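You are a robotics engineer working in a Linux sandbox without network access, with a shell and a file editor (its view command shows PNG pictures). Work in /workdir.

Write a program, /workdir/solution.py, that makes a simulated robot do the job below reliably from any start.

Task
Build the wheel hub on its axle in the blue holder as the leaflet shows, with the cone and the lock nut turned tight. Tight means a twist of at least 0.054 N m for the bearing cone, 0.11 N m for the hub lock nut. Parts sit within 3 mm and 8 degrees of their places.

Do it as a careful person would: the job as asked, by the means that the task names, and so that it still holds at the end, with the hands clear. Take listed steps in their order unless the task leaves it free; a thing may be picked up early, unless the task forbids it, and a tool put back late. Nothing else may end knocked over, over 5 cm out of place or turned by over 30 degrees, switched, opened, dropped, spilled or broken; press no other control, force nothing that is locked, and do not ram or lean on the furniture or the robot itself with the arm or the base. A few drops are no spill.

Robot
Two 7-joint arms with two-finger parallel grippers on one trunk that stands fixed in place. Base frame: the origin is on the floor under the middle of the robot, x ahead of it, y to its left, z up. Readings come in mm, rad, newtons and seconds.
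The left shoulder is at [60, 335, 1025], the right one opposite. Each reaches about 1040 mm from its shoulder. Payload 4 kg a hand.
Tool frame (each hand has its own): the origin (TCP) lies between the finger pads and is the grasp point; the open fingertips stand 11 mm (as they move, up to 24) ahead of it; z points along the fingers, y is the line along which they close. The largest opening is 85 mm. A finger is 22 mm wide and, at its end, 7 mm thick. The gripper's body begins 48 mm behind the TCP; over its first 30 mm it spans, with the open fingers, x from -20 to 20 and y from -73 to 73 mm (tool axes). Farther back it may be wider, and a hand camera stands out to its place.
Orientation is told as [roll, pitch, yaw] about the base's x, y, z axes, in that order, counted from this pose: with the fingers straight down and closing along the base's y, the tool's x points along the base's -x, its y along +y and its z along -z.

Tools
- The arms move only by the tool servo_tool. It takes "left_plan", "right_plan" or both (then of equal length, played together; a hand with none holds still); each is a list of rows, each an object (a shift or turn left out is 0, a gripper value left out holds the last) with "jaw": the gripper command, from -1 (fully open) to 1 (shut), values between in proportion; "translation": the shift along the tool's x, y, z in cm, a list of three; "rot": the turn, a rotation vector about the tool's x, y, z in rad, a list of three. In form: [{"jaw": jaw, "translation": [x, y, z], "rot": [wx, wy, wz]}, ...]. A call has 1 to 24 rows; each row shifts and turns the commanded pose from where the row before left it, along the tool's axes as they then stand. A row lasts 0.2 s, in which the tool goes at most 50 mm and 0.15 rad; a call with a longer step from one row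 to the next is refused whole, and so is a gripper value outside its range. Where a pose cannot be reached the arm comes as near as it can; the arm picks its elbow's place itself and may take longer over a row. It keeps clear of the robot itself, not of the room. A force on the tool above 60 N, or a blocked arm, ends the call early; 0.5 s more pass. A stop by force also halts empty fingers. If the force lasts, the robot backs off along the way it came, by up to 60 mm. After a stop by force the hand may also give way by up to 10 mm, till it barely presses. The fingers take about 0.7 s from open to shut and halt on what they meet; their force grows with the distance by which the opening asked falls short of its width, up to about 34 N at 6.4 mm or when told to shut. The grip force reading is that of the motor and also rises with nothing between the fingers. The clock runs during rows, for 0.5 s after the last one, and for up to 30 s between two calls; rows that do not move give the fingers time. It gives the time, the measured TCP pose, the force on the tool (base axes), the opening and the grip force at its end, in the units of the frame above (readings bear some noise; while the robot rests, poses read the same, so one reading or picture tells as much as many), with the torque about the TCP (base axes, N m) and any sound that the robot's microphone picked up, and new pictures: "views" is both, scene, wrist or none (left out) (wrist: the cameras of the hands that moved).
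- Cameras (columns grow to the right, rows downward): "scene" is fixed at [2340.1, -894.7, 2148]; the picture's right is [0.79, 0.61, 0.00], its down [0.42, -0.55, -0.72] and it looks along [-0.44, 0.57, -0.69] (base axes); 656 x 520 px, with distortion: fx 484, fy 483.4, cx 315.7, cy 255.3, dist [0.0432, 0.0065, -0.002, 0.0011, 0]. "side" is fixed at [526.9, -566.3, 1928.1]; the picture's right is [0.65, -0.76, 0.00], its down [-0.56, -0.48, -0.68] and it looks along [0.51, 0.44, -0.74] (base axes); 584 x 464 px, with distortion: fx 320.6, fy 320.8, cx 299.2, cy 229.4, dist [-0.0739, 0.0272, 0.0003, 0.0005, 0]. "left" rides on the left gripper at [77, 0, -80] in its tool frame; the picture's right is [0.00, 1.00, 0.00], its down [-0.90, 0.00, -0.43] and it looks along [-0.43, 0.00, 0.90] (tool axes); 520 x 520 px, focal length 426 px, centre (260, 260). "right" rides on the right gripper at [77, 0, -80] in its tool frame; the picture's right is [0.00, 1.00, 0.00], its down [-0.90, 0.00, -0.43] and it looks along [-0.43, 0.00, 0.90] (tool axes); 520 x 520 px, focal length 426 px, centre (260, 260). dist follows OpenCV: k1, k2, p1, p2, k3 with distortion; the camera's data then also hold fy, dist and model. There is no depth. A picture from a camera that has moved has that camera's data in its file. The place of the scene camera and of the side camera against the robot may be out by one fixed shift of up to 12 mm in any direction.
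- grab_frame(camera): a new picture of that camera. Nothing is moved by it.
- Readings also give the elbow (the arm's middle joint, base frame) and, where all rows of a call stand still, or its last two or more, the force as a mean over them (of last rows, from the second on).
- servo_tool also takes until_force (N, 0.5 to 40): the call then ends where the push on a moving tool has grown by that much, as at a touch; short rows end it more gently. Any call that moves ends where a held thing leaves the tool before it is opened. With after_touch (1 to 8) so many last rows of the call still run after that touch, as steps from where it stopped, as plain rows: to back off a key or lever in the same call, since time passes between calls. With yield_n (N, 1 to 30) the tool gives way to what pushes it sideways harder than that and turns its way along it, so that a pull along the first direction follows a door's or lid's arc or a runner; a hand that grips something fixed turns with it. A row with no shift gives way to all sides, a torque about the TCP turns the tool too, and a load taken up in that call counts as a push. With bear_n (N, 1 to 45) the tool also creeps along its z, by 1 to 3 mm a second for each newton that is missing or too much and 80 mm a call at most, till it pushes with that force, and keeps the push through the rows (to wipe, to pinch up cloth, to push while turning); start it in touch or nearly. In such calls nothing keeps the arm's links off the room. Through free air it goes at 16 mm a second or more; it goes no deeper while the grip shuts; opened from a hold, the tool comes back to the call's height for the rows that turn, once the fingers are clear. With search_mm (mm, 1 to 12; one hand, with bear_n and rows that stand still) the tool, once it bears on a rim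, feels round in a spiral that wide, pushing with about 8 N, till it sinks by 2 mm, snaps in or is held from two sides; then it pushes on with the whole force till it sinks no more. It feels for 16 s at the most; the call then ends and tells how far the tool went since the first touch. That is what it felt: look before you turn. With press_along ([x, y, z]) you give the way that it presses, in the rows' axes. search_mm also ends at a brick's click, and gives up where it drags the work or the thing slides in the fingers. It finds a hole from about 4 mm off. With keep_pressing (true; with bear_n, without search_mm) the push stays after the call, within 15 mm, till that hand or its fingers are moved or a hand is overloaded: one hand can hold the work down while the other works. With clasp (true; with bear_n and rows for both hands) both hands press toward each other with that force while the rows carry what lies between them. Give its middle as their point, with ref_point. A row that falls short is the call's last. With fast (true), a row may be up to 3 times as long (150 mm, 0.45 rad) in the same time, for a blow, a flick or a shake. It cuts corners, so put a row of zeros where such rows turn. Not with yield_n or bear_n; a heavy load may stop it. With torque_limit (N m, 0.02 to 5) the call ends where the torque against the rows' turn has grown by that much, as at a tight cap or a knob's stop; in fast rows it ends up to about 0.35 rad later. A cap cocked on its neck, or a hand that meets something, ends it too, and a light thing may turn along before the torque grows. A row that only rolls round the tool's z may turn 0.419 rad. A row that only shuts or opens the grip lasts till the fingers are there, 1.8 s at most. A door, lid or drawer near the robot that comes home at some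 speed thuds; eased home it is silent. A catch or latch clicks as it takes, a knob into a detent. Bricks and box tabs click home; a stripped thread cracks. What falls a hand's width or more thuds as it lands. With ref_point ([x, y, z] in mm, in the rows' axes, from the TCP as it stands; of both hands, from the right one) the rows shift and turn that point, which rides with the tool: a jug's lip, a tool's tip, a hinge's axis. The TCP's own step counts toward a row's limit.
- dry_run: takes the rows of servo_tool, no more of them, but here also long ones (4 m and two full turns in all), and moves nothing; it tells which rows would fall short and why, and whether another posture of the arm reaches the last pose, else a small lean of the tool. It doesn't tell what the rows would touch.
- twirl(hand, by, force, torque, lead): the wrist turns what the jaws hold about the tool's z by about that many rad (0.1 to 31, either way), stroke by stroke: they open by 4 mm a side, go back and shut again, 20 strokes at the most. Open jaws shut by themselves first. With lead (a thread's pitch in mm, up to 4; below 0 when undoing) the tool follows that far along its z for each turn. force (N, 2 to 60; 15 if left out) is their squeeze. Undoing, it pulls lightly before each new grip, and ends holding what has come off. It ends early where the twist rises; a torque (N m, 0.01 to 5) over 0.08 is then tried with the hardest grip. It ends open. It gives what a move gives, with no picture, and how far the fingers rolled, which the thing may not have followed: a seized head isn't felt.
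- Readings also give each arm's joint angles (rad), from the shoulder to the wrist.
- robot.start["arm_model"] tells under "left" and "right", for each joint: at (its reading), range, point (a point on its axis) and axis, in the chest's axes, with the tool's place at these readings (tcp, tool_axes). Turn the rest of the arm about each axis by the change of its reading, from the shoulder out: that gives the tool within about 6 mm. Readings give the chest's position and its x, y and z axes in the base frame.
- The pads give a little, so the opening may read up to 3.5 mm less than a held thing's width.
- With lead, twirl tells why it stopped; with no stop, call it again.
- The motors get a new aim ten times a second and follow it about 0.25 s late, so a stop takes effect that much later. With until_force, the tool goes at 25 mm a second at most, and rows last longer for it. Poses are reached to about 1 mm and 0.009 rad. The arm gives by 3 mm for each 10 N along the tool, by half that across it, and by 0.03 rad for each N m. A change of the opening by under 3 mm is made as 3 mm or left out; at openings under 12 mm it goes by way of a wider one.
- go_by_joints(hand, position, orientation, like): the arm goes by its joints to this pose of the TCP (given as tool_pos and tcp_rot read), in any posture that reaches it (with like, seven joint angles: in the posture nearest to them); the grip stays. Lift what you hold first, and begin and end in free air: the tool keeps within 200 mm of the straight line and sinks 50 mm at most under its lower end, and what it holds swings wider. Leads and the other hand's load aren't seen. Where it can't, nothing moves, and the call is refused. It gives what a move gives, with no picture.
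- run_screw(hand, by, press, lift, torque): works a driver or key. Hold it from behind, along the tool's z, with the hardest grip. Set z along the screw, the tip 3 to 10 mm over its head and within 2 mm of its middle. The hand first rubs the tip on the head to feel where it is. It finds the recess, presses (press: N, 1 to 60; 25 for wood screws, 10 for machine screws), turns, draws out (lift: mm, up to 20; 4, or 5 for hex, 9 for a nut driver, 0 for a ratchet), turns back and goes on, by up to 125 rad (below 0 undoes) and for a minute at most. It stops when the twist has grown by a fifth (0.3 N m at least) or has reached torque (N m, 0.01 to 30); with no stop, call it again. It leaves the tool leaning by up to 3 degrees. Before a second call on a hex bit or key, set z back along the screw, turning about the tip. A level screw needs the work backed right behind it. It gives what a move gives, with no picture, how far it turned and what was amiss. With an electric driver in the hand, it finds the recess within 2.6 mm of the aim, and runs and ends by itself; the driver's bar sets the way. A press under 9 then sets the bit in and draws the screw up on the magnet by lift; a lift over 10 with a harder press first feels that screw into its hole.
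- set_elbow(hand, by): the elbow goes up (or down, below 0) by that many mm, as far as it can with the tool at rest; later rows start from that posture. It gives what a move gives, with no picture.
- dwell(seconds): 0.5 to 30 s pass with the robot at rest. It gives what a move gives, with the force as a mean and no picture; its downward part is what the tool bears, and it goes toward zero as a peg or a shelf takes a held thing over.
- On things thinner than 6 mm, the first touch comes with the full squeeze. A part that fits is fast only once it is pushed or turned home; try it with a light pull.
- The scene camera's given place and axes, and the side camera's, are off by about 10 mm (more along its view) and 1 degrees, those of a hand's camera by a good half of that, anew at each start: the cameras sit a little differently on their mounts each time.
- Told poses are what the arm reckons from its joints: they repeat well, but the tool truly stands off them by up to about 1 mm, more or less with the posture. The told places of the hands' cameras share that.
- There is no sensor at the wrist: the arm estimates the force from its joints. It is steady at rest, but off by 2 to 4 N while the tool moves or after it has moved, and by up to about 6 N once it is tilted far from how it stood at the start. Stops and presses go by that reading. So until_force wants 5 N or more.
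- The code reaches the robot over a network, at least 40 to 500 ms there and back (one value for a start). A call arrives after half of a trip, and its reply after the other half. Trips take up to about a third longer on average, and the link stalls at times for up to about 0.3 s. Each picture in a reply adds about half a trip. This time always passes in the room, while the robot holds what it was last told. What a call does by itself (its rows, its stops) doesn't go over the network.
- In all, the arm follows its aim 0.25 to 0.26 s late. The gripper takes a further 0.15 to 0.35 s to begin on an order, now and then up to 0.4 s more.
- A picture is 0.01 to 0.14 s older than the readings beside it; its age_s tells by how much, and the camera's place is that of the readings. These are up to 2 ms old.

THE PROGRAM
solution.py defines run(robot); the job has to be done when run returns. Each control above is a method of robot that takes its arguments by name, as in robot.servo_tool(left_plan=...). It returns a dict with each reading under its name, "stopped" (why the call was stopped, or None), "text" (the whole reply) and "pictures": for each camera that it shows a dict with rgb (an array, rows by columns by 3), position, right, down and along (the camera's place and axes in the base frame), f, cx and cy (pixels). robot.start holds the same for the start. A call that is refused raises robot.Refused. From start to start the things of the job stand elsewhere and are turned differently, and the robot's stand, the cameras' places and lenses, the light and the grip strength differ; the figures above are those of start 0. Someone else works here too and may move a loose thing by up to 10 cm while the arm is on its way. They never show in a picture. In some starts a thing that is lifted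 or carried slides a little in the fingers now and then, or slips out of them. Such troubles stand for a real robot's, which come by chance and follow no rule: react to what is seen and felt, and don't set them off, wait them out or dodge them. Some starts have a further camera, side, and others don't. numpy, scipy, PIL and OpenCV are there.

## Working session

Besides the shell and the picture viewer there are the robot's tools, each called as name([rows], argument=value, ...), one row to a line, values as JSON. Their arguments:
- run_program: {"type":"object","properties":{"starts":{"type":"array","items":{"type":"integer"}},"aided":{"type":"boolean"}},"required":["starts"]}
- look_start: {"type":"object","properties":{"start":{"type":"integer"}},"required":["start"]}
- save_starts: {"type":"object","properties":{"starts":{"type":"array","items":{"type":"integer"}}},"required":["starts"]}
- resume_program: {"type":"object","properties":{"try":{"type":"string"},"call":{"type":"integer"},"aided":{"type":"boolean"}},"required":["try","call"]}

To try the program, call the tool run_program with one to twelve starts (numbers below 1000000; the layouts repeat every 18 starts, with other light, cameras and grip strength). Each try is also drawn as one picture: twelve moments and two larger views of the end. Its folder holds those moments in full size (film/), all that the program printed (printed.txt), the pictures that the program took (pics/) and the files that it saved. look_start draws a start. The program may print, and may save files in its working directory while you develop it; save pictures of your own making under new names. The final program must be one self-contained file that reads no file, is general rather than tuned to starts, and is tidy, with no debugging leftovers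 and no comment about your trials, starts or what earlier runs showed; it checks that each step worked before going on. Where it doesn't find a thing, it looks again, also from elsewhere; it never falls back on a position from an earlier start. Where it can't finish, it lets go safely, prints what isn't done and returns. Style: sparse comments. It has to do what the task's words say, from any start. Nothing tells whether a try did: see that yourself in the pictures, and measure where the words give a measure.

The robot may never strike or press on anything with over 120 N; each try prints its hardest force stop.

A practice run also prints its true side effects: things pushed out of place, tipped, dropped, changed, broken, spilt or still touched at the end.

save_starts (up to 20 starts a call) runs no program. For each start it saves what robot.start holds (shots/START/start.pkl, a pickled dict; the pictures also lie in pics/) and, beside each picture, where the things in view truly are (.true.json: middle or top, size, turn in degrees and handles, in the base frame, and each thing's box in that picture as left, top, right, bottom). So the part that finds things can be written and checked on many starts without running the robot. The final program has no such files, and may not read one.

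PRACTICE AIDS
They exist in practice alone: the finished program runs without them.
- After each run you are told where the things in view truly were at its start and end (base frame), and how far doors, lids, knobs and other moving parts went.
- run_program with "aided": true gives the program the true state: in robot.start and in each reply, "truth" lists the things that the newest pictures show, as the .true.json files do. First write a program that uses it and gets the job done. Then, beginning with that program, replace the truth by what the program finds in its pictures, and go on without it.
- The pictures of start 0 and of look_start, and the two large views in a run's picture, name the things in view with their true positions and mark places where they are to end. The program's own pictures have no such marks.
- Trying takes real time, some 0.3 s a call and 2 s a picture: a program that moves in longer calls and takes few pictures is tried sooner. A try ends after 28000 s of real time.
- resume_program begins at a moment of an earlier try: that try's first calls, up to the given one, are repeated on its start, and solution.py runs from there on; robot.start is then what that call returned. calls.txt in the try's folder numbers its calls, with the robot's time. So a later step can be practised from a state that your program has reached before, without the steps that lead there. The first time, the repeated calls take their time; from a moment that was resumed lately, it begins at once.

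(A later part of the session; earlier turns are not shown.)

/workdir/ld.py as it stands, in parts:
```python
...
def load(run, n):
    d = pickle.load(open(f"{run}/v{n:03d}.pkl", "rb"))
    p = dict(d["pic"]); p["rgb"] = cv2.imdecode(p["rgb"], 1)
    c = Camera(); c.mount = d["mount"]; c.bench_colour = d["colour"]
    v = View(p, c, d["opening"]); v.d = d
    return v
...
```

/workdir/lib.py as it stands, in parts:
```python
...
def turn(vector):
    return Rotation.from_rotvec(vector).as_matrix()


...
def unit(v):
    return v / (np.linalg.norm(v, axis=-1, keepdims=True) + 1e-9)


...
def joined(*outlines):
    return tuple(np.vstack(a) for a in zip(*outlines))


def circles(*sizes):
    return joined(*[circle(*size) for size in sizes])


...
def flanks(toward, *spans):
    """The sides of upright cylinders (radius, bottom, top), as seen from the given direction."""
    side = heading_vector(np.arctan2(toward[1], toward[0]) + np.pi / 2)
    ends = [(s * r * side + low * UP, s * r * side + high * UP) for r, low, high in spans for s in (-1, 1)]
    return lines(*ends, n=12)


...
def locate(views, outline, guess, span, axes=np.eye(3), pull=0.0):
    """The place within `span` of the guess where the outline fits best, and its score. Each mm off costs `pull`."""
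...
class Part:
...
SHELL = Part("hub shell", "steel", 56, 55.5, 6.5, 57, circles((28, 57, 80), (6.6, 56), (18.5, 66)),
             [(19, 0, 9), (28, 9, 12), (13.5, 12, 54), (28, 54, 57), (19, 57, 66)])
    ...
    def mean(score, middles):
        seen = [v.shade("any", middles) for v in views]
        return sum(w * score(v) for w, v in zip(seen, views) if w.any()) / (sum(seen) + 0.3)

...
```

View /workdir/v/t32.png

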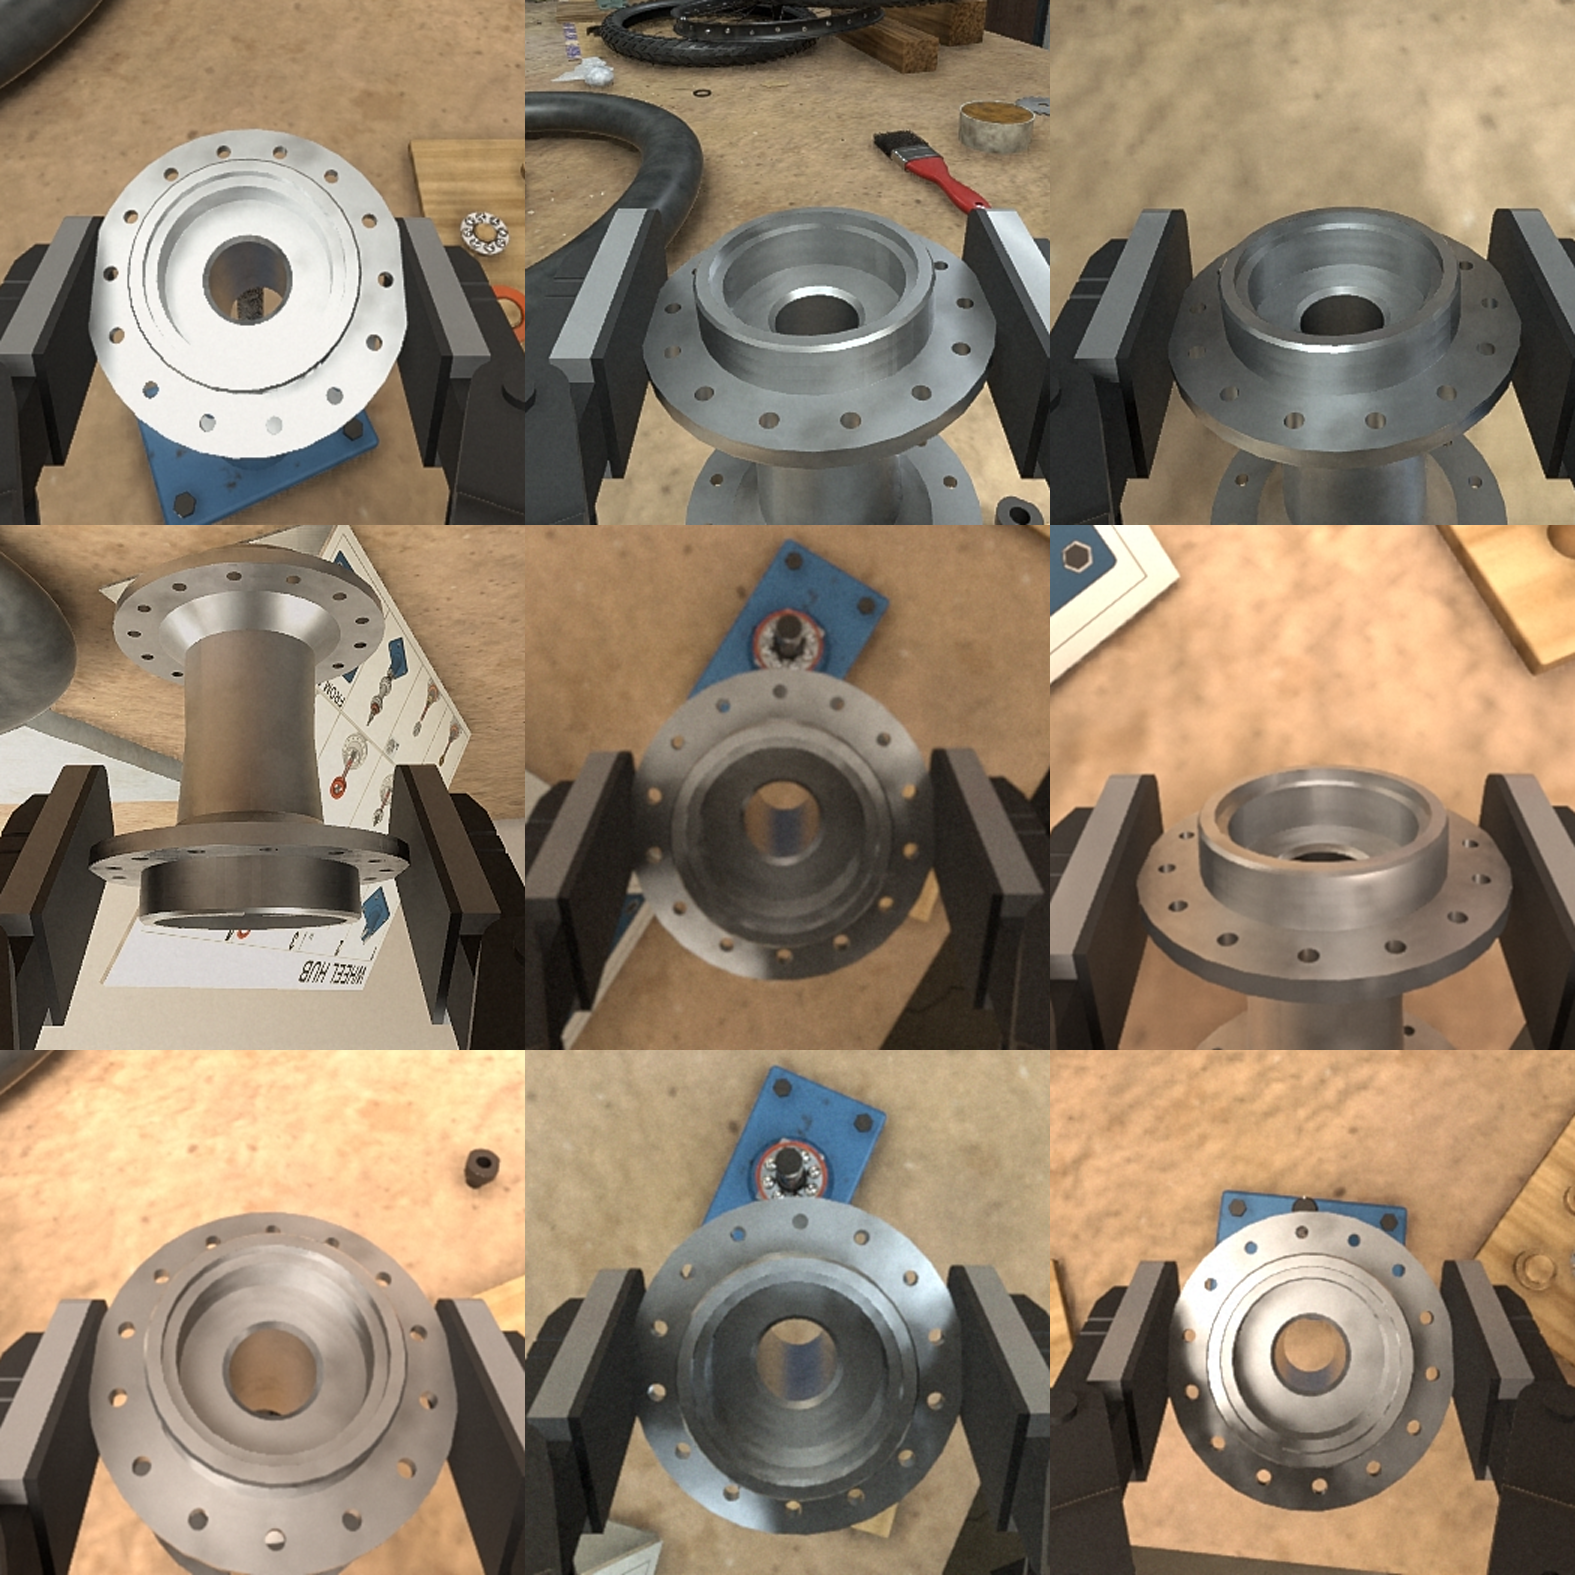

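```bash
cd /workdir && cat > t33.py <<'E'
from ld import *
import sys, time
from multiprocessing import Pool
holds=pickle.load(open('data/shellholds.pkl','rb'))
holds=[h for h in holds if '4003' not in h[0] or h[1] in (131,155,206,258)]
def mk(sizes, fl=((13.5,17,49),), cup=15):
    def shell_outline(toward):
        points, tangents = joined(circles(*sizes), flanks(toward, *fl))
        x, y, z = np.moveaxis(points[:, None] + np.arange(0.5, 70, 0.5)[:, None] * unit(toward - points)[:, None], -1, 0)
        r, z = np.hypot(x, y), np.abs(z - 33)
        solid = (r < np.select([z < 21.3, z < 23.7, z < 32.7], [13.2, 27.7, 18.7], 0)) & (r > np.where(z < 22.7, 6.8, cup+0.3))
        shown = ~solid.any(1)
        return points[shown], tangents[shown]
    return shell_outline
both=lambda *s:[(r,z,n) for r,h,n in s for z in (h,66-h)]
V={'old':SHELL.rims_from,
   'a':mk(both((28,57,40),(28,54,40),(19,66,40),(6.5,56,40))),
   'b':mk(both((28,57,60),(28,54,60),(18.7,66,40),(6.7,56,40),(19,57,20))),
   'c':mk(both((28,57,40),(28,54,40),(18.7,66,40),(6.7,56,40),(16.5,66,20)),cup=16),
   }
def est(v,outline,off,prior=0.25,wide=False):
    d=v.d; foot,pa=d['foot'],d['part_axes']; grip=55.5
    pinch=foot+pa[:,2]*grip
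    res=[]
    for pitch in 0.04*np.arange(-26,27):
        axes=turn([0,pitch,0])@pa
        guess=v.tcp+v.tool_axes@(pinch-axes[:,2]*grip)
        place,fit=locate([v],outline,guess,[6,1.2,6],v.tool_axes@axes,pull=0.015)
        res.append((pitch,fit,place,v.tool_axes@axes[:,2]))
    return res
def one(a):
    (run,n),k=a
    v=load(run,n)
    tr=[x for x in v.d['truth'] if x['name']=='hub shell'][0]
    return run,n,k,tr,est(v,V[k],0),v.tool_axes
if __name__=='__main__':
    keys=sys.argv[1:] or list(V)
    with Pool() as p: R=p.map(one,[(h,k) for k in keys for h in holds])
    pickle.dump(R,open('data/t33_%s.pkl'%''.join(keys),'wb'))
E
cat > t34.py <<'E'
import pickle,sys,numpy as np
np.set_printoptions(precision=1,suppress=True,linewidth=200)
R=pickle.load(open(sys.argv[1],'rb'))
tab={}
for run,n,k,tr,res,T in R:
    t=min(tr['tilt'],180-tr['tilt']); c=np.array(tr['centre'])
    row=[]
    for off in (0,0.28,-0.28):
        b=max(res,key=lambda r:r[1]-0.25*min(abs(r[0]-off),0.25))
        row.append(np.degrees(np.arccos(abs(b[3][2])))-t)
    b=max(res,key=lambda r:r[1]-0.25*min(abs(r[0]),0.25))
    tab.setdefault((run[5:],n,t),{})[k]=(row,b[1],np.linalg.norm((b[2]+33*b[3]-c)[:2]))
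for key,d in tab.items():
    print(f"{key[0]:14s}{key[1]:4d} t{key[2]:3d} ",' | '.join(f"{k} {r[0]:4.0f}{r[1]:4.0f}{r[2]:4.0f} f{f:.2f} d{e:.1f}" for k,(r,f,e) in d.items()))
for k in next(iter(tab.values())):
    a=np.array([np.abs(d[k][0]) for d in tab.values()]); print(k,'mean',a.mean(0),'>5:',(a>5).sum(0),'min fit',min(d[k][1] for d in tab.values()), 'd',np.mean([d[k][2] for d in tab.values()]))
E
nproc; time OMP_NUM_THREADS=1 python3 t33.py && python3 t34.py data/t33_oldabc.pkl
```

```text
2
027_start13    135 t  0  old    0  18   0 f0.31 d1.3 | a    0   0   0 f0.42 d1.5 | b    0   0   4 f0.49 d1.7 | c    0   0   0 f0.45 d1.7
027_start14    188 t  0  old    0   0   0 f0.28 d0.8 | a    0   0   0 f0.37 d1.0 | b    0   0   0 f0.42 d0.9 | c    0   0   0 f0.40 d0.9
027_start5     160 t  0  old    0   0  18 f0.29 d1.3 | a    0   2   2 f0.40 d0.9 | b    0   0   0 f0.46 d1.0 | c    0   0   0 f0.44 d0.9
027_start7     135 t  1  old   -1  15  15 f0.25 d0.7 | a    1   1   1 f0.37 d0.7 | b   -1   1   1 f0.43 d1.0 | c   -1  -1  -1 f0.39 d1.0
028_start15    201 t  2  old   -2  -2  -2 f0.29 d1.9 | a   -2   1   1 f0.36 d1.7 | b   -2   1   1 f0.37 d1.9 | c   -2  -2  -2 f0.37 d1.9
028_start4     164 t  0  old    0  16   5 f0.26 d1.1 | a    3   3   3 f0.40 d0.4 | b    3   3   3 f0.45 d0.3 | c    3   3   3 f0.42 d0.4
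028_start6     184 t  1  old    1   1   1 f0.35 d1.2 | a   -1   1   1 f0.43 d1.1 | b   -1  -1  -1 f0.50 d1.0 | c   -1  -1  -1 f0.47 d1.0
032_start1008  163 t  0  old    0   0   0 f0.30 d1.2 | a    0   0   0 f0.41 d1.2 | b    0   0   0 f0.46 d1.2 | c    0   0   0 f0.44 d1.2
032_start2020  173 t  3  old   -3  -3  13 f0.28 d1.1 | a   -1  -1  -1 f0.40 d0.7 | b   -1  -1  -1 f0.43 d0.8 | c   -1  -1  -1 f0.42 d0.9
032_start2022  138 t  1  old   -1  -1  -1 f0.27 d1.4 | a   -1  -1  -1 f0.36 d1.3 | b   -1  -1  -1 f0.41 d1.2 | c   -1  -1  -1 f0.40 d1.2
032_start2025  181 t  0  old    0   0   0 f0.24 d0.0 | a    0   0   0 f0.38 d0.2 | b    0   0   0 f0.42 d0.2 | c    0   0   0 f0.40 d0.2
032_start2027  143 t  1  old   -1   2   2 f0.32 d1.7 | a    2   2   2 f0.45 d1.5 | b   -1  -1   2 f0.48 d1.4 | c   -1  -1  -1 f0.45 d1.4
032_start2028  136 t  1  old   -1  10   6 f0.32 d1.3 | a   -1  -1  -1 f0.43 d1.2 | b   -1  -1  -1 f0.48 d0.9 | c   -1  -1  -1 f0.45 d1.3
033_start3006  237 t  5  old   -5  -5  -5 f0.19 d2.9 | a   -5  -1  -5 f0.24 d1.8 | b   -5  -5  -5 f0.22 d1.9 | c   -5  11  -5 f0.23 d2.0
033_start3006  239 t 41  old    1   1   1 f0.16 d2.2 | a    1   1   1 f0.24 d1.6 | b    1   1   1 f0.21 d1.6 | c    1  -1  -1 f0.23 d1.7
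033_start3006  241 t 41  old    1   1   1 f0.16 d2.0 | a    1  -1  -1 f0.24 d1.6 | b    1   1   1 f0.22 d1.7 | c    1  -1  -1 f0.23 d1.6
033_start3006  264 t  2  old   -0  -0  -0 f0.28 d1.0 | a   -0  -0  -0 f0.41 d0.8 | b   -0  -0  -0 f0.43 d0.7 | c   -0  -0  -0 f0.41 d0.7
033_start3007  173 t  0  old    0   0   0 f0.32 d1.9 | a    0   2   2 f0.41 d1.8 | b    0   2   2 f0.47 d1.7 | c    0   2   2 f0.42 d1.7
033_start3009  148 t  0  old    0   0   0 f0.28 d0.7 | a    0   0   0 f0.40 d0.6 | b    0   0   0 f0.46 d0.5 | c    0   0   0 f0.44 d0.6
033_start3014  209 t  1  old   -1   8  15 f0.29 d1.1 | a   -1  -1  15 f0.42 d1.1 | b   -1  -1  -1 f0.49 d1.2 | c   -1  -1  -1 f0.45 d1.2
033_start3020  227 t  0  old    0   0   0 f0.37 d1.3 | a    0   0   0 f0.46 d1.3 | b    0   0   0 f0.51 d1.2 | c    0   0   0 f0.48 d1.3
033_start3022  187 t  1  old    1   3   3 f0.24 d3.2 | a    1   1   1 f0.28 d1.1 | b    1   1   1 f0.28 d3.0 | c    1   1   1 f0.31 d1.2
033_start3023  196 t  0  old    0   0  19 f0.27 d0.9 | a    2   2   2 f0.43 d1.4 | b    0   0   0 f0.47 d1.0 | c    0   0   0 f0.44 d1.2
034_start4000  159 t  0  old    2  16  16 f0.26 d70.7 | a    0   2   2 f0.40 d70.0 | b    0   0   0 f0.48 d70.0 | c    0   0   0 f0.45 d69.9
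034_start4003  131 t  1  old    1   8  15 f0.16 d1.4 | a   -0  -0  15 f0.26 d1.5 | b   -0  -0  -0 f0.30 d1.6 | c   -0  -0  -0 f0.29 d1.6
034_start4003  155 t  0  old    2  11  16 f0.17 d1.5 | a    0   0  16 f0.28 d1.4 | b    0   0   0 f0.33 d1.4 | c    0   0   0 f0.33 d1.4
034_start4003  206 t  1  old   -1  10  13 f0.18 d1.4 | a   -1  -1  15 f0.29 d1.4 | b   -1  -1  -1 f0.35 d1.3 | c   -1  -1  -1 f0.34 d1.4
034_start4003  258 t  1  old   -1   9  19 f0.19 d1.8 | a   -1  -1  15 f0.29 d1.8 | b   -1  -1  -1 f0.34 d1.8 | c   -1  -1  -1 f0.32 d1.8
034_start4009  245 t  0  old    0   0   0 f0.27 d0.4 | a    0   0   0 f0.38 d0.3 | b    0   0   0 f0.42 d0.2 | c    0   0   0 f0.41 d0.3
034_start4010  183 t  1  old   -1  -1  -1 f0.33 d1.4 | a   -1  -1  -1 f0.45 d1.4 | b   -1  -1  -1 f0.45 d1.6 | c   -1  -1  -1 f0.44 d1.9
034_start4012  160 t  0  old    3   2   9 f0.27 d2.4 | a    0   3   3 f0.35 d1.4 | b    0   0   0 f0.42 d1.4 | c    0   0   0 f0.39 d1.7
034_start4013  158 t 53  old    0 -16   3 f0.17 d1.0 | a    3   3   3 f0.24 d2.5 | b    0   3   3 f0.24 d1.1 | c    3   3   3 f0.25 d2.4
034_start4013  160 t 53  old    0 -16   3 f0.17 d1.0 | a    3   3   3 f0.24 d2.5 | b    0   3   3 f0.23 d1.1 | c    3   3   3 f0.25 d2.4
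034_start4013  188 t  2  old    1   1   1 f0.23 d1.5 | a    1   1   1 f0.31 d1.5 | b   -2   1   1 f0.33 d0.7 | c   -2   1   1 f0.33 d0.7
040_start5005  126 t  1  old   -1   1   1 f0.34 d0.6 | a   -1  -1  -1 f0.45 d0.8 | b   -1  -1   4 f0.52 d0.7 | c   -1  -1  -1 f0.48 d0.6
040_start5016  152 t  1  old   -1  15  -1 f0.25 d2.7 | a   -1  -1  -1 f0.34 d2.7 | b   -1  -1  -1 f0.37 d2.7 | c   -1  -1  -1 f0.37 d2.7
040_start5031  129 t  0  old    0   0   0 f0.31 d0.7 | a    0   2   2 f0.38 d0.7 | b    0   0   0 f0.45 d0.6 | c    0   0   0 f0.42 d0.6
040_start5049  124 t  0  old    0   4  16 f0.28 d0.5 | a    0   0   3 f0.39 d0.5 | b    3   3   3 f0.46 d0.5 | c    3   3   3 f0.43 d0.4
040_start5065  136 t  0  old    0   9   0 f0.31 d0.5 | a    0   2   2 f0.42 d0.3 | b    0   0   0 f0.50 d0.4 | c    0   0   0 f0.46 d0.4
040_start5073  163 t  0  old    0  16   2 f0.29 d0.8 | a    0   0   0 f0.40 d0.7 | b    0   0   5 f0.48 d1.0 | c    0   0   0 f0.43 d0.8
040_start5075  129 t  0  old    0   0   0 f0.32 d0.8 | a    0   0   0 f0.38 d0.8 | b    0   0   0 f0.44 d0.8 | c    0   0   0 f0.43 d0.8
040_start5085  128 t  1  old   -1   3  15 f0.26 d1.3 | a    1   1   1 f0.38 d2.0 | b    1   1   1 f0.44 d1.9 | c    1   1   1 f0.42 d1.9
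047_start6018  161 t 15  old  -15  -4  -4 f0.29 d4.6 | a   -4  -1  -1 f0.42 d0.6 | b   -1   1  -1 f0.48 d0.9 | c   -4   1  -1 f0.42 d0.5
047_start6018  173 t 15  old  -13  -4  -4 f0.32 d3.9 | a   -4   1  -4 f0.43 d0.1 | b    1   1   1 f0.48 d1.7 | c   -4   1  -4 f0.43 d0.2
047_start6022  133 t  1  old   -1   1   1 f0.26 d2.3 | a   -1  -1  -1 f0.39 d2.2 | b   -1  -1  -1 f0.43 d2.3 | c   -1  -1  -1 f0.40 d2.1
047_start6027  125 t  0  old    0   0   0 f0.32 d0.8 | a    0   0   0 f0.45 d0.7 | b    0   0   0 f0.49 d0.7 | c    0   0   0 f0.49 d0.7
047_start6031  166 t  0  old    0  11  18 f0.24 d1.8 | a    2   2   2 f0.36 d2.6 | b    0   2   2 f0.42 d1.8 | c    0   0   0 f0.39 d1.9
old mean [1.4 5.3 5.7] >5: [ 2 16 15] min fit 0.1610274527022007 d 2.9313593155691833
a mean [1.  1.1 2.9] >5: [0 0 5] min fit 0.23808806327429166 d 2.699179614055364
b mean [0.8 0.9 1.2] >5: [0 0 0] min fit 0.2139681674419487 d 2.678367013271152
c mean [1.  1.  0.9] >5: [0 1 0] min fit 0.2337292488644258 d 2.6805652615830384
real	4m45.685s
user	9m2.199s
sys	0m9.485s
```

```bash
cd /workdir && cat ed.py && cat rel.py && ls old | tail -8 && diff <(cat p1_geo.py p2_see.py p3_arm.py p4_job.py) lib.py && echo same && cat x_drop2.py && grep -n "lower\|wiggle" runs/04[07]_start*/log.txt | awk '{print}' | grep -c wiggle
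```

```text
def sub(f, a, b, n=1):
    s = open(f).read()
    assert s.count(a) == n, (f, a, s.count(a))
    open(f, "w").write(s.replace(a, b))
P1, P2, P3, P4 = "p1_geo.py", "p2_see.py", "p3_arm.py", "p4_job.py"
# builds the release file: lib.py without the debug statements
import ast, sys
src = "".join(open(f).read() for f in ("p1_geo.py", "p2_see.py", "p3_arm.py", "p4_job.py"))
drop = set()
for n in ast.walk(ast.parse(src)):
    if isinstance(n, ast.Expr) and isinstance(n.value, ast.Call) and getattr(n.value.func, "id", "") == "debug":
        drop |= set(range(n.lineno, n.end_lineno + 1))
out = "".join(l for i, l in enumerate(src.splitlines(True), 1) if i not in drop)
assert "debug" not in out
compile(out, "solution.py", "exec")
open(sys.argv[1] if len(sys.argv) > 1 else "solution.py", "w").write(out)
print(len(out.splitlines()), "lines; longest", max(map(len, out.splitlines())))
t2.py
t3.py
t4.py
t5.py
t6.py
t7.py
v40
x1.py
same

# test hook: lets some parts fall once somewhere on the way to the holder
_carry = Job.carry
ODDS = {AXLE: 0.3, SHELL: 0.45, CONE: 0.5, RING: 0.35, CAGE: 0.35, SPACER: 0.5, NUT: 0.5}
def carry(self, goal, yaw, tilt):
    rng = _S.setdefault("rng", np.random.default_rng(int(abs(self.camera.mount[0]) * 1e6)))
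    key = (self.held.name, len(self.todo))
    if key not in _S:
        _S[key] = 1
        if rng.random() < ODDS[self.held]:
            a, t = self.arm, rng.uniform(0.05, 1)
            pos = a.aim + t * (goal - attitude(yaw, tilt) @ self.foot - a.aim)
            self.travel(pos, a.yaw + t * (yaw - a.yaw), a.tilt + t * (tilt - a.tilt))
            debug("TESTDROP", self.held.name, t)
            step = unit(goal - self.foot_now()) @ a.axes * 0.6
            a.jaw = 1 - 2 * (self.held.width + 10) / 85
            a.play([{"jaw": a.jaw, "translation": step.tolist()}] * 3); self.robot.dwell(seconds=1.5); a.resync(); a.opening = 0
            raise Slipped
    return _carry(self, goal, yaw, tilt)
Job.carry = carry
10
```

```bash
cd /workdir && for f in runs/0[2-4]*/log.txt; do grep -B3 -A6 " wiggle " $f | grep -v "    T \|cand" | sed "s|^|${f:5:14} |" | cut -c1-150; done | head -150
```

```text
033_start3007/ [323 652s] lower [-0.1   0.07 -0.07] 135.927 False
033_start3007/ [324 655s] lower [-0.22  0.31 -0.27] 110.727 False
033_start3007/ [325 657s] lower [-0.24 -0.11  7.53] 104.027 True
033_start3007/ [326 662s] wiggle [ -0.57  -0.19 103.63] None
033_start3007/ [333 672s] change 0.844
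033_start3007/ [333 672s] tip [  0.2   -0.35 143.95] 0.455
033_start3007/ [333 672s] seen bearing cone [ 0.36  0.29 -1.4 ] 0.44
033_start3014/ [335 593s] lower [ 0.02 -0.36 -0.02] 135.979 False
033_start3014/ [336 594s] lower [ 0.16 -0.01 -0.22] 110.78 False
033_start3014/ [337 598s] lower [0.5  0.59 5.81] 102.315 False
033_start3014/ [338 602s] wiggle [  0.69   0.12 102.4 ] None
033_start3014/ [345 612s] change 0.87
033_start3014/ [345 612s] tip [  0.5   -0.2  144.25] 0.455
033_start3014/ [345 612s] seen bearing cone [ 0.36 -0.71  3.15] 0.467
033_start3020/ [357 708s] lower [ 0.27 -0.42  0.12] 136.115 False
033_start3020/ [358 709s] lower [ 0.52  0.05 -0.08] 123.415 False
033_start3020/ [359 712s] lower [-1.51  0.08  8.42] 117.415 True
033_start3020/ [360 717s] wiggle [  0.03  -0.2  117.14] None
033_start3020/ [367 727s] change 1.361
033_start3020/ [367 727s] tip [  0.    -0.85 144.1 ] 0.678
033_start3020/ [367 727s] seen dust ring [ 0.7   0.48 -0.3 ] 0.659
033_start3020/ [369 731s] SHORT [131.16 -64.33  95.63] 0.68 -0.006 [-1.86  0.76 -2.01  2.53  1.27  1.02 -1.48]
033_start3020/ [371 733s] SHORT [ 108.36 -146.85   88.23] 0.614 -0.016 [-2.31  0.39 -1.83  2.53  1.02  0.42 -0.84]
033_start3020/ --
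033_start3020/ [574 1158s] lower [ 0.03  0.44 -0.66] 135.343 False
033_start3020/ [575 1160s] lower [-0.06  0.27  1.34] 112.34 False
033_start3020/ [576 1162s] lower [-0.25 -0.02 15.81] 112.315 True
033_start3020/ [577 1166s] wiggle [ -0.25  -0.57 112.11] None
033_start3020/ [584 1178s] change 0.976
033_start3020/ --
033_start3020/ [774 1688s] hold brass spacer 0.676 0.0 [0.35 0.39 0.55] 18.4
033_start3020/ [780 1699s] lower [-0.81  0.32 -0.49] 135.507 False
033_start3020/ [781 1701s] lower [-0.19  0.19 10.81] 130.807 True
033_start3020/ [782 1706s] wiggle [  0.09   0.24 130.41] None
033_start3020/ [789 1717s] change 0.955
033_start3020/ [789 1717s] tip [  0.35   0.   143.4 ] 0.65
033_start3020/ [789 1717s] seen brass spacer [ 0.36  0.   -1.4 ] 0.574
033_start3020/ [796 1728s] lies lock nut 1.84 [567.39 288.83 773.35] [ 0.   -0.03  1.  ]
033_start3022/ [193 416s] lower [-0.04  0.65 -0.41] 131.589 False
033_start3022/ [194 420s] lower [-0.14 -0.28 -1.11] 50.589 False
033_start3022/ [195 423s] lower [-0.24  0.7  10.39] 47.589 True
033_start3022/ [196 428s] wiggle [-0.35  0.16 40.71] None
033_start3022/ [205 445s] change 0.501
033_start3022/ [205 445s] tip [  1.05  -0.35 144.95] 0.586
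033_start3022/ [205 445s] seen hub shell [0.53 1.74 0.45] 0.485
033_start3022/ --
033_start3022/ [320 673s] lower [-0.14 -0.24  0.16] 136.164 False
033_start3022/ [321 675s] lower [ 0.06  0.54 -0.54] 110.464 False
033_start3022/ [322 679s] lower [1.33 0.34 7.21] 103.713 True
033_start3022/ [323 684s] wiggle [  2.22  -0.11 103.49] None
033_start3022/ [325 688s] SHORT [-1.4  0.4 -4.8] -0.005 -0.003 [ 1.1   0.7   0.86  1.62 -0.31  0.45 -0.38]
033_start3022/ [330 695s] change 0.898
033_start3022/ [330 695s] tip [  0.5   -0.7  144.85] 0.528
033_start3023/ [373 689s] lower [1.05 0.17 0.16] 136.156 False
033_start3023/ [374 691s] lower [ 0.39  0.15 -0.14] 110.856 False
033_start3023/ [375 694s] lower [-0.3   0.15  9.66] 106.156 True
033_start3023/ [376 699s] wiggle [  0.22   0.1  106.01] None
033_start3023/ [383 709s] change 0.869
033_start3023/ [383 709s] tip [  0.2    0.15 143.7 ] 0.515
033_start3023/ [383 709s] seen bearing cone [0.51 0.   3.85] 0.43
034_start4000/ [162 328s] lower [-0.51 -0.49  0.3 ] 132.295 False
034_start4000/ [163 333s] lower [-0.21  0.83 -0.51] 51.189 False
034_start4000/ [164 336s] lower [ 0.17  0.01 10.79] 47.991 True
034_start4000/ [165 341s] wiggle [ 0.57 -0.24 47.7 ] None
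034_start4000/ [173 354s] change 0.451
034_start4000/ [173 354s] tip [  0.35   0.15 144.75] 0.557
034_start4000/ [173 354s] seen hub shell [-2.24  1.7   6.65] 0.513
034_start4000/ [178 364s] down [-0.2  -0.23  0.29] None
034_start4000/ [179 367s] took 53.9
034_start4000/ [180 369s] lower [0.53 0.14 2.45] 39.647 False
034_start4000/ --
034_start4000/ [345 683s] lower [-0.02 -0.12  0.61] 136.615 False
034_start4000/ [346 685s] lower [ 0.25 -0.07 -0.49] 110.515 False
034_start4000/ [347 688s] lower [ 1.35 -0.07  6.93] 103.433 False
034_start4000/ [348 693s] wiggle [  1.41   0.12 103.4 ] None
034_start4000/ [355 704s] change 0.882
034_start4000/ [355 704s] tip [  0.7    0.15 143.75] 0.501
034_start4009/ [376 676s] lower [ 0.14 -0.22 -0.11] 135.894 False
034_start4009/ [377 678s] lower [ 0.47  0.49 -0.31] 110.694 False
034_start4009/ [378 680s] lower [-0.1  -0.21  6.59] 103.094 True
034_start4009/ [379 685s] wiggle [  0.79   0.21 102.91] None
034_start4009/ [386 695s] change 0.926
034_start4009/ [386 695s] tip [  0.85   0.85 144.15] 0.481
034_start4009/ [386 695s] seen bearing cone [0.67 0.87 2.35] 0.41
034_start4009/ --
034_start4009/ [536 1142s] hold lock nut 0.516 0.0 [ 0.87 -0.28 -0.11] 16.8
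034_start4009/ [539 1149s] lower [ 0.43 -0.78 -0.3 ] 135.704 False
034_start4009/ [540 1151s] lower [-0.09  0.84  6.3 ] 131.796 True
034_start4009/ [541 1156s] wiggle [  1.62   1.73 127.87] None
034_start4009/ [542 1158s] TEXT ['heard: thud']
034_start4009/ --
034_start4009/ [629 1340s] hold lock nut 0.551 0.0 [-0.16 -0.31 -1.  ] 16.8
034_start4009/ [635 1350s] lower [ 0.05 -0.24  4.6 ] 140.605 True
034_start4009/ [636 1352s] lower [ 0.17  0.74 15.17] 140.671 True
034_start4009/ [637 1357s] wiggle [  1.82   1.71 140.19] None
034_start4009/ [638 1359s] TEXT ['heard: thud']
034_start4012/ [163 296s] lower [ 0.67 -0.28 -0.14] 131.858 False
034_start4012/ [164 300s] lower [ 0.06  0.44 -0.44] 51.256 False
034_start4012/ [165 304s] lower [ 0.69 -0.12  9.36] 46.558 True
034_start4012/ [166 308s] wiggle [ 1.86 -0.73 39.76] None
034_start4012/ [174 320s] change 0.47
034_start4012/ [174 320s] tip [  1.05  -0.5  143.8 ] 0.505
034_start4012/ [174 320s] seen hub shell [ 0.33 -0.31  0.5 ] 0.454
040_start5016/ [243 432s] lower [ 0.22 -0.5  -0.64] 135.363 False
040_start5016/ [244 434s] lower [0.68 0.33 0.66] 111.663 False
040_start5016/ [245 436s] lower [ 1.56  0.61 12.68] 109.176 True
040_start5016/ [246 441s] wiggle [  1.51   0.37 108.78] None
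040_start5016/ [253 452s] change 0.949
040_start5016/ [253 452s] tip [  0.9   -0.35 144.25] 0.527
040_start5016/ [253 452s] seen bearing cone [ 0.02 -0.36  8.3 ] 0.38
040_start5016/ [258 491s] twirl [-0.53  1.6  -1.18] 0.003 31.5 None 6.283
040_start5049/ [129 234s] lower [ 0.15  0.15 -0.4 ] 131.597 False
040_start5049/ [130 239s] lower [ 1.39 -0.25 -0.6 ] 51.097 False
040_start5049/ [131 242s] lower [ 1.43 -0.67  8.8 ] 45.998 True
040_start5049/ [132 247s] wiggle [ 2.19 -1.33 40.21] None
040_start5049/ [140 258s] change 0.501
040_start5049/ [140 258s] tip [  1.55  -0.35 144.8 ] 0.591
040_start5065/ [141 258s] lower [ 0.36 -0.17 -0.2 ] 131.8 False
040_start5065/ [142 263s] lower [-0.55  0.73 -0.8 ] 50.9 False
040_start5065/ [143 265s] lower [-0.57  0.13  9.2 ] 46.399 True
040_start5065/ [144 270s] wiggle [-0.49  0.44 39.4 ] None
040_start5065/ [152 281s] change 0.544
040_start5065/ [152 281s] tip [  0.7    0.7  143.75] 0.455
040_start5065/ [152 281s] seen hub shell [1.07 2.57 0.35] 0.501
040_start5065/ --
040_start5065/ [232 420s] lower [0.72 0.35 0.35] 136.35 False
040_start5065/ [233 422s] lower [-0.24  0.81  0.05] 111.05 False
040_start5065/ [234 425s] lower [ 0.03 -0.47  6.28] 102.78 True
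040_start5065/ [235 430s] wiggle [ 1.24  0.32 99.87] None
040_start5065/ [242 439s] change 1.177
040_start5065/ [242 439s] tip [  0.3    0.7  144.55] 0.49
040_start5073/ [264 532s] lower [ 0.56 -0.1  -0.22] 135.78 False
040_start5073/ [265 534s] lower [ 0.34  0.62 -0.52] 110.48 False
040_start5073/ [266 537s] lower [ 0.42 -0.06  6.4 ] 102.901 True
040_start5073/ [267 542s] wiggle [  1.34   0.81 102.72] None
040_start5073/ [274 553s] change 1.035
040_start5073/ [274 553s] tip [  0.15   0.35 145.35] 0.524
040_start5073/ [274 553s] seen bearing cone [0.5  0.56 3.15] 0.439
040_start5075/ [221 420s] lower [ 0.12  0.56 -0.24] 135.758 False
040_start5075/ [222 422s] lower [-0.1  -0.71  0.06] 111.058 False
040_start5075/ [223 425s] lower [ 0.99  0.3  11.7 ] 108.196 True
040_start5075/ [224 430s] wiggle [  1.31  -0.67 108.08] None
040_start5075/ [231 440s] change 0.9
040_start5075/ [231 440s] tip [  1.35  -0.5  143.6 ] 0.47
040_start5085/ [235 430s] lower [ 1.08 -0.36 -0.14] 135.862 False
040_start5085/ [236 432s] lower [-0.85  0.27 -0.64] 110.363 False
040_start5085/ [237 435s] lower [ 1.04 -0.25  6.22] 102.72 False
040_start5085/ [238 440s] wiggle [  1.47  -0.43 102.64] None
040_start5085/ [240 444s] SHORT [-1.4 -0.1 -6.1] 0.002 -0.012 [ 0.36  0.58 -0.04  1.49  0.03  0.59 -0.  ]
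040_start5085/ [245 451s] change 0.841
```

```bash
cd /workdir && cat > t35.py <<'E'
import glob,re,collections,numpy as np
D=collections.defaultdict(list)
for f in sorted(glob.glob('runs/0[2-4]*/log.txt')):
    part=None
    L=open(f).read().split('\n')
    for i,l in enumerate(L):
        m=re.match(r"\[\d+ \d+s\] hold ([a-z ]+) ",l)
        if m: part=m[1].strip(); continue
        if ' aside ' in l: part=None
        m=re.match(r"\[(\d+) \d+s\] lower \[(.*?)\] (\S+) (\w+)",l)
        if m and part:
            D[part].append((float(m[2].split()[2]),m[4],f[5:-8],int(m[1]))); part=None
for p,a in D.items():
    z=np.array([x[0] for x in a]); print(p,len(a),np.percentile(z,[5,50,90]).round(1),[x for x in a if x[0]>1.6])
E
python3 t35.py
```

```text
axle 25 [-0.7 -0.   0.4] []
dust ring 45 [-1.1 -0.   0.6] []
ball cage 46 [-0.9 -0.   0.7] []
hub shell 25 [-0.6 -0.1  0.8] [(16.77, 'True', '047_start6018', 170), (5.45, 'False', '047_start6018', 178)]
bearing cone 20 [-0.6 -0.   0.4] []
brass spacer 20 [-0.8 -0.1  0.4] []
lock nut 30 [-0.9 -0.1  0.8] [(4.6, 'True', '034_start4009', 635)]
```

```bash
cd /workdir; cat x_tight.py; for s in 6022 6027 6031; do echo == $s; grep -A60 "hold lock nut" runs/047_start$s/log.txt | grep -v "cand\|tip\|change" | cut -c1-170 | tail -32; done
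```

```text
_note = Arm.note
def note(self, reply):
    _note(self, reply); self.torque = np.array(reply[self.side + "_ft_torque"])
Arm.note = note
_screw = Job.screw_down
def screw_down(self, part, start):
    ok = _screw(self, part, start)
    if not ok: return ok
    arm, seat = self.arm, start - THREADS[part][0]
    name = "hub lock nut" if part is NUT else "bearing cone"
    def yaws():
        t = self.robot.grab_frame(camera="left")["truth"]; t = t["things"] if isinstance(t, dict) else t
        d = {x["name"]: x["yaw"] for x in t}
        return d.get(name, np.nan), d.get("hub axle", np.nan)
    pos = self.on_axis(seat + part.height - 5.5) + tip_ahead(part.width) * UP
    arm.grip(part.width + 12)
    yaw = outward(pos)
    if part is NUT:
        flats = best_turn(self.hub_views, hexagon(17, 4), self.on_axis(seat + 4), np.arange(0, np.pi / 3, 0.02))
        yaw -= wrap(yaw + np.pi / 2 - flats, np.pi / 3)
    self.travel(pos + 35 * UP, yaw, 0.0)
    arm.move(pos, step=8); arm.settle(np.zeros(3), pos)
    zero, (p0, a0) = arm.torque[2], yaws()
    arm.grip(0); out = []
    for i in range(16):
        p, a = yaws()
        out.append(f"{arm.torque[2] - zero:.3f}/{wrap(p0 - p, 360):.0f}/{wrap(a0 - a, 360):.0f}")
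        if abs(arm.torque[2] - zero) > 0.21: break
        arm.move(arm.aim, arm.yaw - 0.012 * (1 + (i > 7)))
    print(name, "twist/part turned/axle turned:", *out)
    arm.grip(part.width + 12); arm.move(arm.aim + 40 * UP, step=15); self.view_hub()
    return ok
Job.screw_down = screw_down
== 6022
[360 737s] hold lock nut 0.49 0.0 [ 0.26 -0.28  0.2 ] 16.7
[366 747s] lower [0.21 0.1  0.08] 136.082 False
[367 750s] lower [0.34 0.13 2.9 ] 128.395 False
[372 757s]    T brass spacer [665.0, 80.0, 897.0] -51.0 0 [894.0, 899.0]
[372 757s]    T hub lock nut [664.0, 80.0, 909.0] -53.0 0 [905.0, 913.0]
[374 760s] seen lock nut [ 0.18 -0.15 -0.9 ] 0.393
[382 803s] twirl [ 0.85 -0.35 -0.51] -0.002 25.8 None 6.283
[387 840s] twirl [ 1.15  0.45 -0.71] 0.002 25.8 None 6.283
[390 875s] twirl [ 0.85  0.45 -0.71] -0.002 26.2 None 6.283
[396 913s] twirl [ 0.65  0.95 -2.11] -0.005 26.2 None 6.283
[399 948s] twirl [ 0.75  0.05 -1.41] -0.003 26.2 None 6.283
[402 980s] twirl [ 1.45  0.25 -0.61] -2.459 26.2 it turns too hard, or the strokes slip, at about 0.16 N m 5.411
[406 1007s] twirl [0.55 0.85 0.39] -0.255 29.3 the twist at the wrist rose to the torque asked for 0.75
[409 1021s] twirl [ 0.85  1.35 -0.31] -0.392 26.2 the twist at the wrist rose to the torque asked for 0.035
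[413 1026s]    T dust ring [665.0, 80.0, 883.0] -78.0 1 [880.0, 886.0]
[413 1026s]    T ball cage [665.0, 80.0, 876.0] -86.0 0 [873.0, 880.0]
[413 1026s]    T hub shell [665.0, 81.0, 850.0] 42.0 0 [817.0, 883.0]
[413 1026s]    T dust ring [665.0, 80.0, 816.0] -88.0 0 [814.0, 819.0]
[413 1026s]    T brass spacer [666.0, 80.0, 897.0] -53.0 0 [894.0, 899.0]
[413 1026s]    T bearing cone [665.0, 80.0, 883.0] 140.0 0 [872.0, 894.0]
[413 1026s]    T hub lock nut [665.0, 80.0, 903.0] -74.0 0 [899.0, 907.0]
[415 1029s] seen lock nut [ 0.37 -0.15 -1.6 ] 0.409
[422 1039s]    T hub shell [665.0, 80.0, 850.0] 43.0 0 [817.0, 883.0]
[422 1039s]    T dust ring [665.0, 80.0, 817.0] -87.0 0 [814.0, 819.0]
[442 1059s] END 1297.636 [-0.33  0.34 -0.94  0.59 -0.04  0.35 -0.69] [0.71 1.23 0.   1.92 0.65 1.56 0.39] 585
== 6027
[339 791s]    T hub lock nut [449.0, 492.0, 909.0] -96.0 0 [905.0, 913.0]
[341 794s] seen lock nut [ 0.18  0.18 -2.5 ] 0.349
[349 831s] twirl [ 0.02  0.35 -1.6 ] -3.144 29.2 None 6.283
[351 865s] twirl [ 0.22 -0.35 -1.2 ] -3.134 29.2 None 6.283
[353 898s] twirl [-0.58  0.15 -2.1 ] -3.127 29.2 None 6.283
[359 936s] twirl [-0.38  0.45 -1.2 ] -3.127 29.2 None 6.283
[362 973s] twirl [-0.58 -0.15 -1.7 ] -3.12 29.2 None 6.283
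[368 1012s] twirl [-0.28 -0.25 -1.5 ] -3.118 26.0 None 6.283
[374 1035s] twirl [ 0.32 -0.15 -0.2 ] -2.93 26.0 the twist at the wrist rose to the torque asked for 0.663
[376 1048s] twirl [ 0.02 -0.25 -0.2 ] -3.104 26.0 the twist at the wrist rose to the torque asked for 0.035
[380 1057s]    T hub axle [450.0, 492.0, 850.0] -50.0 0 [777.0, 923.0]
[380 1057s]    T ball cage [449.0, 493.0, 876.0] -111.0 1 [872.0, 880.0]
[380 1057s]    T ball cage [450.0, 492.0, 823.0] -39.0 1 [819.0, 827.0]
[380 1057s]    T dust ring [449.0, 492.0, 816.0] 9.0 0 [814.0, 819.0]
[380 1057s]    T brass spacer [449.0, 492.0, 897.0] -18.0 0 [894.0, 899.0]
[380 1057s]    T bearing cone [450.0, 492.0, 883.0] -174.0 0 [872.0, 894.0]
[380 1057s]    T hub lock nut [450.0, 492.0, 903.0] -125.0 0 [899.0, 907.0]
[382 1060s] seen lock nut [ 0.37  0.05 -1.4 ] 0.395
[388 1070s]    T hub axle [449.0, 492.0, 850.0] -51.0 1 [777.0, 923.0]
[388 1070s]    T dust ring [449.0, 493.0, 883.0] 12.0 2 [880.0, 886.0]
[388 1070s]    T dust ring [449.0, 492.0, 817.0] 8.0 1 [814.0, 819.0]
[388 1070s]    T brass spacer [449.0, 493.0, 897.0] -19.0 1 [894.0, 899.0]
[388 1070s]    T bearing cone [449.0, 493.0, 883.0] -175.0 1 [872.0, 894.0]
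[388 1070s]    T hub lock nut [449.0, 493.0, 903.0] -126.0 1 [899.0, 907.0]
[396 1076s]    T dust ring [449.0, 492.0, 817.0] 6.0 0 [814.0, 819.0]
[396 1076s]    T brass spacer [449.0, 493.0, 897.0] -22.0 0 [894.0, 899.0]
[396 1076s]    T bearing cone [449.0, 493.0, 883.0] -176.0 0 [872.0, 894.0]
[396 1076s]    T hub lock nut [449.0, 493.0, 903.0] -128.0 0 [899.0, 907.0]
[398 1078s]    T bearing cone [450.0, 493.0, 883.0] -177.0 0 [872.0, 894.0]
[404 1083s]    T hub lock nut [450.0, 493.0, 903.0] -131.0 0 [899.0, 907.0]
[413 1095s]    T dust ring [450.0, 492.0, 883.0] 13.0 1 [880.0, 886.0]
[416 1100s] END 1373.371 [-1.56 -0.21 -0.72  1.38 -1.07  0.26 -0.9 ] [0.98 1.11 1.42 2.37 0.2  1.34 2.88] 582
== 6031
[400 862s]    T hub shell [448.0, 491.0, 850.0] -168.0 1 [816.0, 883.0]
[400 862s]    T hub lock nut [449.0, 491.0, 909.0] -96.0 0 [905.0, 913.0]
[402 864s] seen lock nut [-0.14 -0.34  0.1 ] 0.335
[410 899s] twirl [ 1.55  0.08 -0.67] -3.143 29.1 None 6.283
[414 934s] twirl [ 1.45 -0.42 -0.97] -3.139 29.1 None 6.283
[417 967s] twirl [ 0.85  1.38 -1.17] -3.134 29.1 None 6.283
[422 1004s] twirl [ 1.45  0.08 -0.37] -3.139 29.1 None 6.283
[428 1040s] twirl [ 1.45 -0.22 -0.57] -3.141 26.3 None 6.283
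[434 1077s] twirl [ 0.65  0.58 -0.97] -3.146 26.3 None 6.283
[437 1094s] twirl [ 0.15 -0.72  0.23] -2.734 26.3 the twist at the wrist rose to the torque asked for 0.489
[442 1110s] twirl [0.05 0.48 0.13] -2.905 26.3 the twist at the wrist rose to the torque asked for 0.035
[447 1122s]    T ball cage [448.0, 491.0, 876.0] -109.0 1 [873.0, 880.0]
[447 1122s]    T dust ring [448.0, 491.0, 883.0] -34.0 1 [880.0, 886.0]
[447 1122s]    T brass spacer [448.0, 491.0, 897.0] -14.0 0 [894.0, 899.0]
[447 1122s]    T hub lock nut [449.0, 491.0, 903.0] -113.0 0 [899.0, 907.0]
[449 1124s] seen lock nut [-0.14 -0.29 -0.4 ] 0.34
[457 1136s]    T hub axle [449.0, 491.0, 850.0] -50.0 1 [777.0, 923.0]
[457 1136s]    T dust ring [449.0, 491.0, 817.0] -156.0 1 [814.0, 819.0]
[457 1136s]    T hub shell [448.0, 492.0, 850.0] -163.0 1 [816.0, 883.0]
[457 1136s]    T ball cage [448.0, 492.0, 876.0] -109.0 1 [872.0, 880.0]
[457 1136s]    T dust ring [448.0, 492.0, 883.0] -34.0 1 [880.0, 886.0]
[457 1136s]    T brass spacer [448.0, 492.0, 897.0] -14.0 1 [894.0, 899.0]
[457 1136s]    T bearing cone [448.0, 492.0, 883.0] -47.0 1 [872.0, 894.0]
[457 1136s]    T hub lock nut [448.0, 492.0, 903.0] -113.0 1 [899.0, 907.0]
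[459 1137s]    T hub axle [448.0, 491.0, 850.0] -51.0 1 [777.0, 923.0]
[463 1140s]    T brass spacer [448.0, 492.0, 897.0] -16.0 0 [894.0, 899.0]
[463 1140s]    T bearing cone [448.0, 492.0, 883.0] -48.0 0 [872.0, 894.0]
[463 1140s]    T hub lock nut [448.0, 492.0, 903.0] -115.0 0 [899.0, 907.0]
[467 1142s]    T bearing cone [448.0, 491.0, 883.0] -49.0 0 [872.0, 894.0]
[471 1145s]    T hub lock nut [448.0, 491.0, 903.0] -117.0 0 [899.0, 907.0]
[488 1161s]    T brass spacer [449.0, 492.0, 897.0] -16.0 0 [894.0, 899.0]
[491 1165s] END 1433.393 [-1.46 -0.62 -0.68  0.87 -1.32 -1.73 -2.85] [2.17 1.09 2.4  2.49 3.06 1.14 2.  ] 614
```

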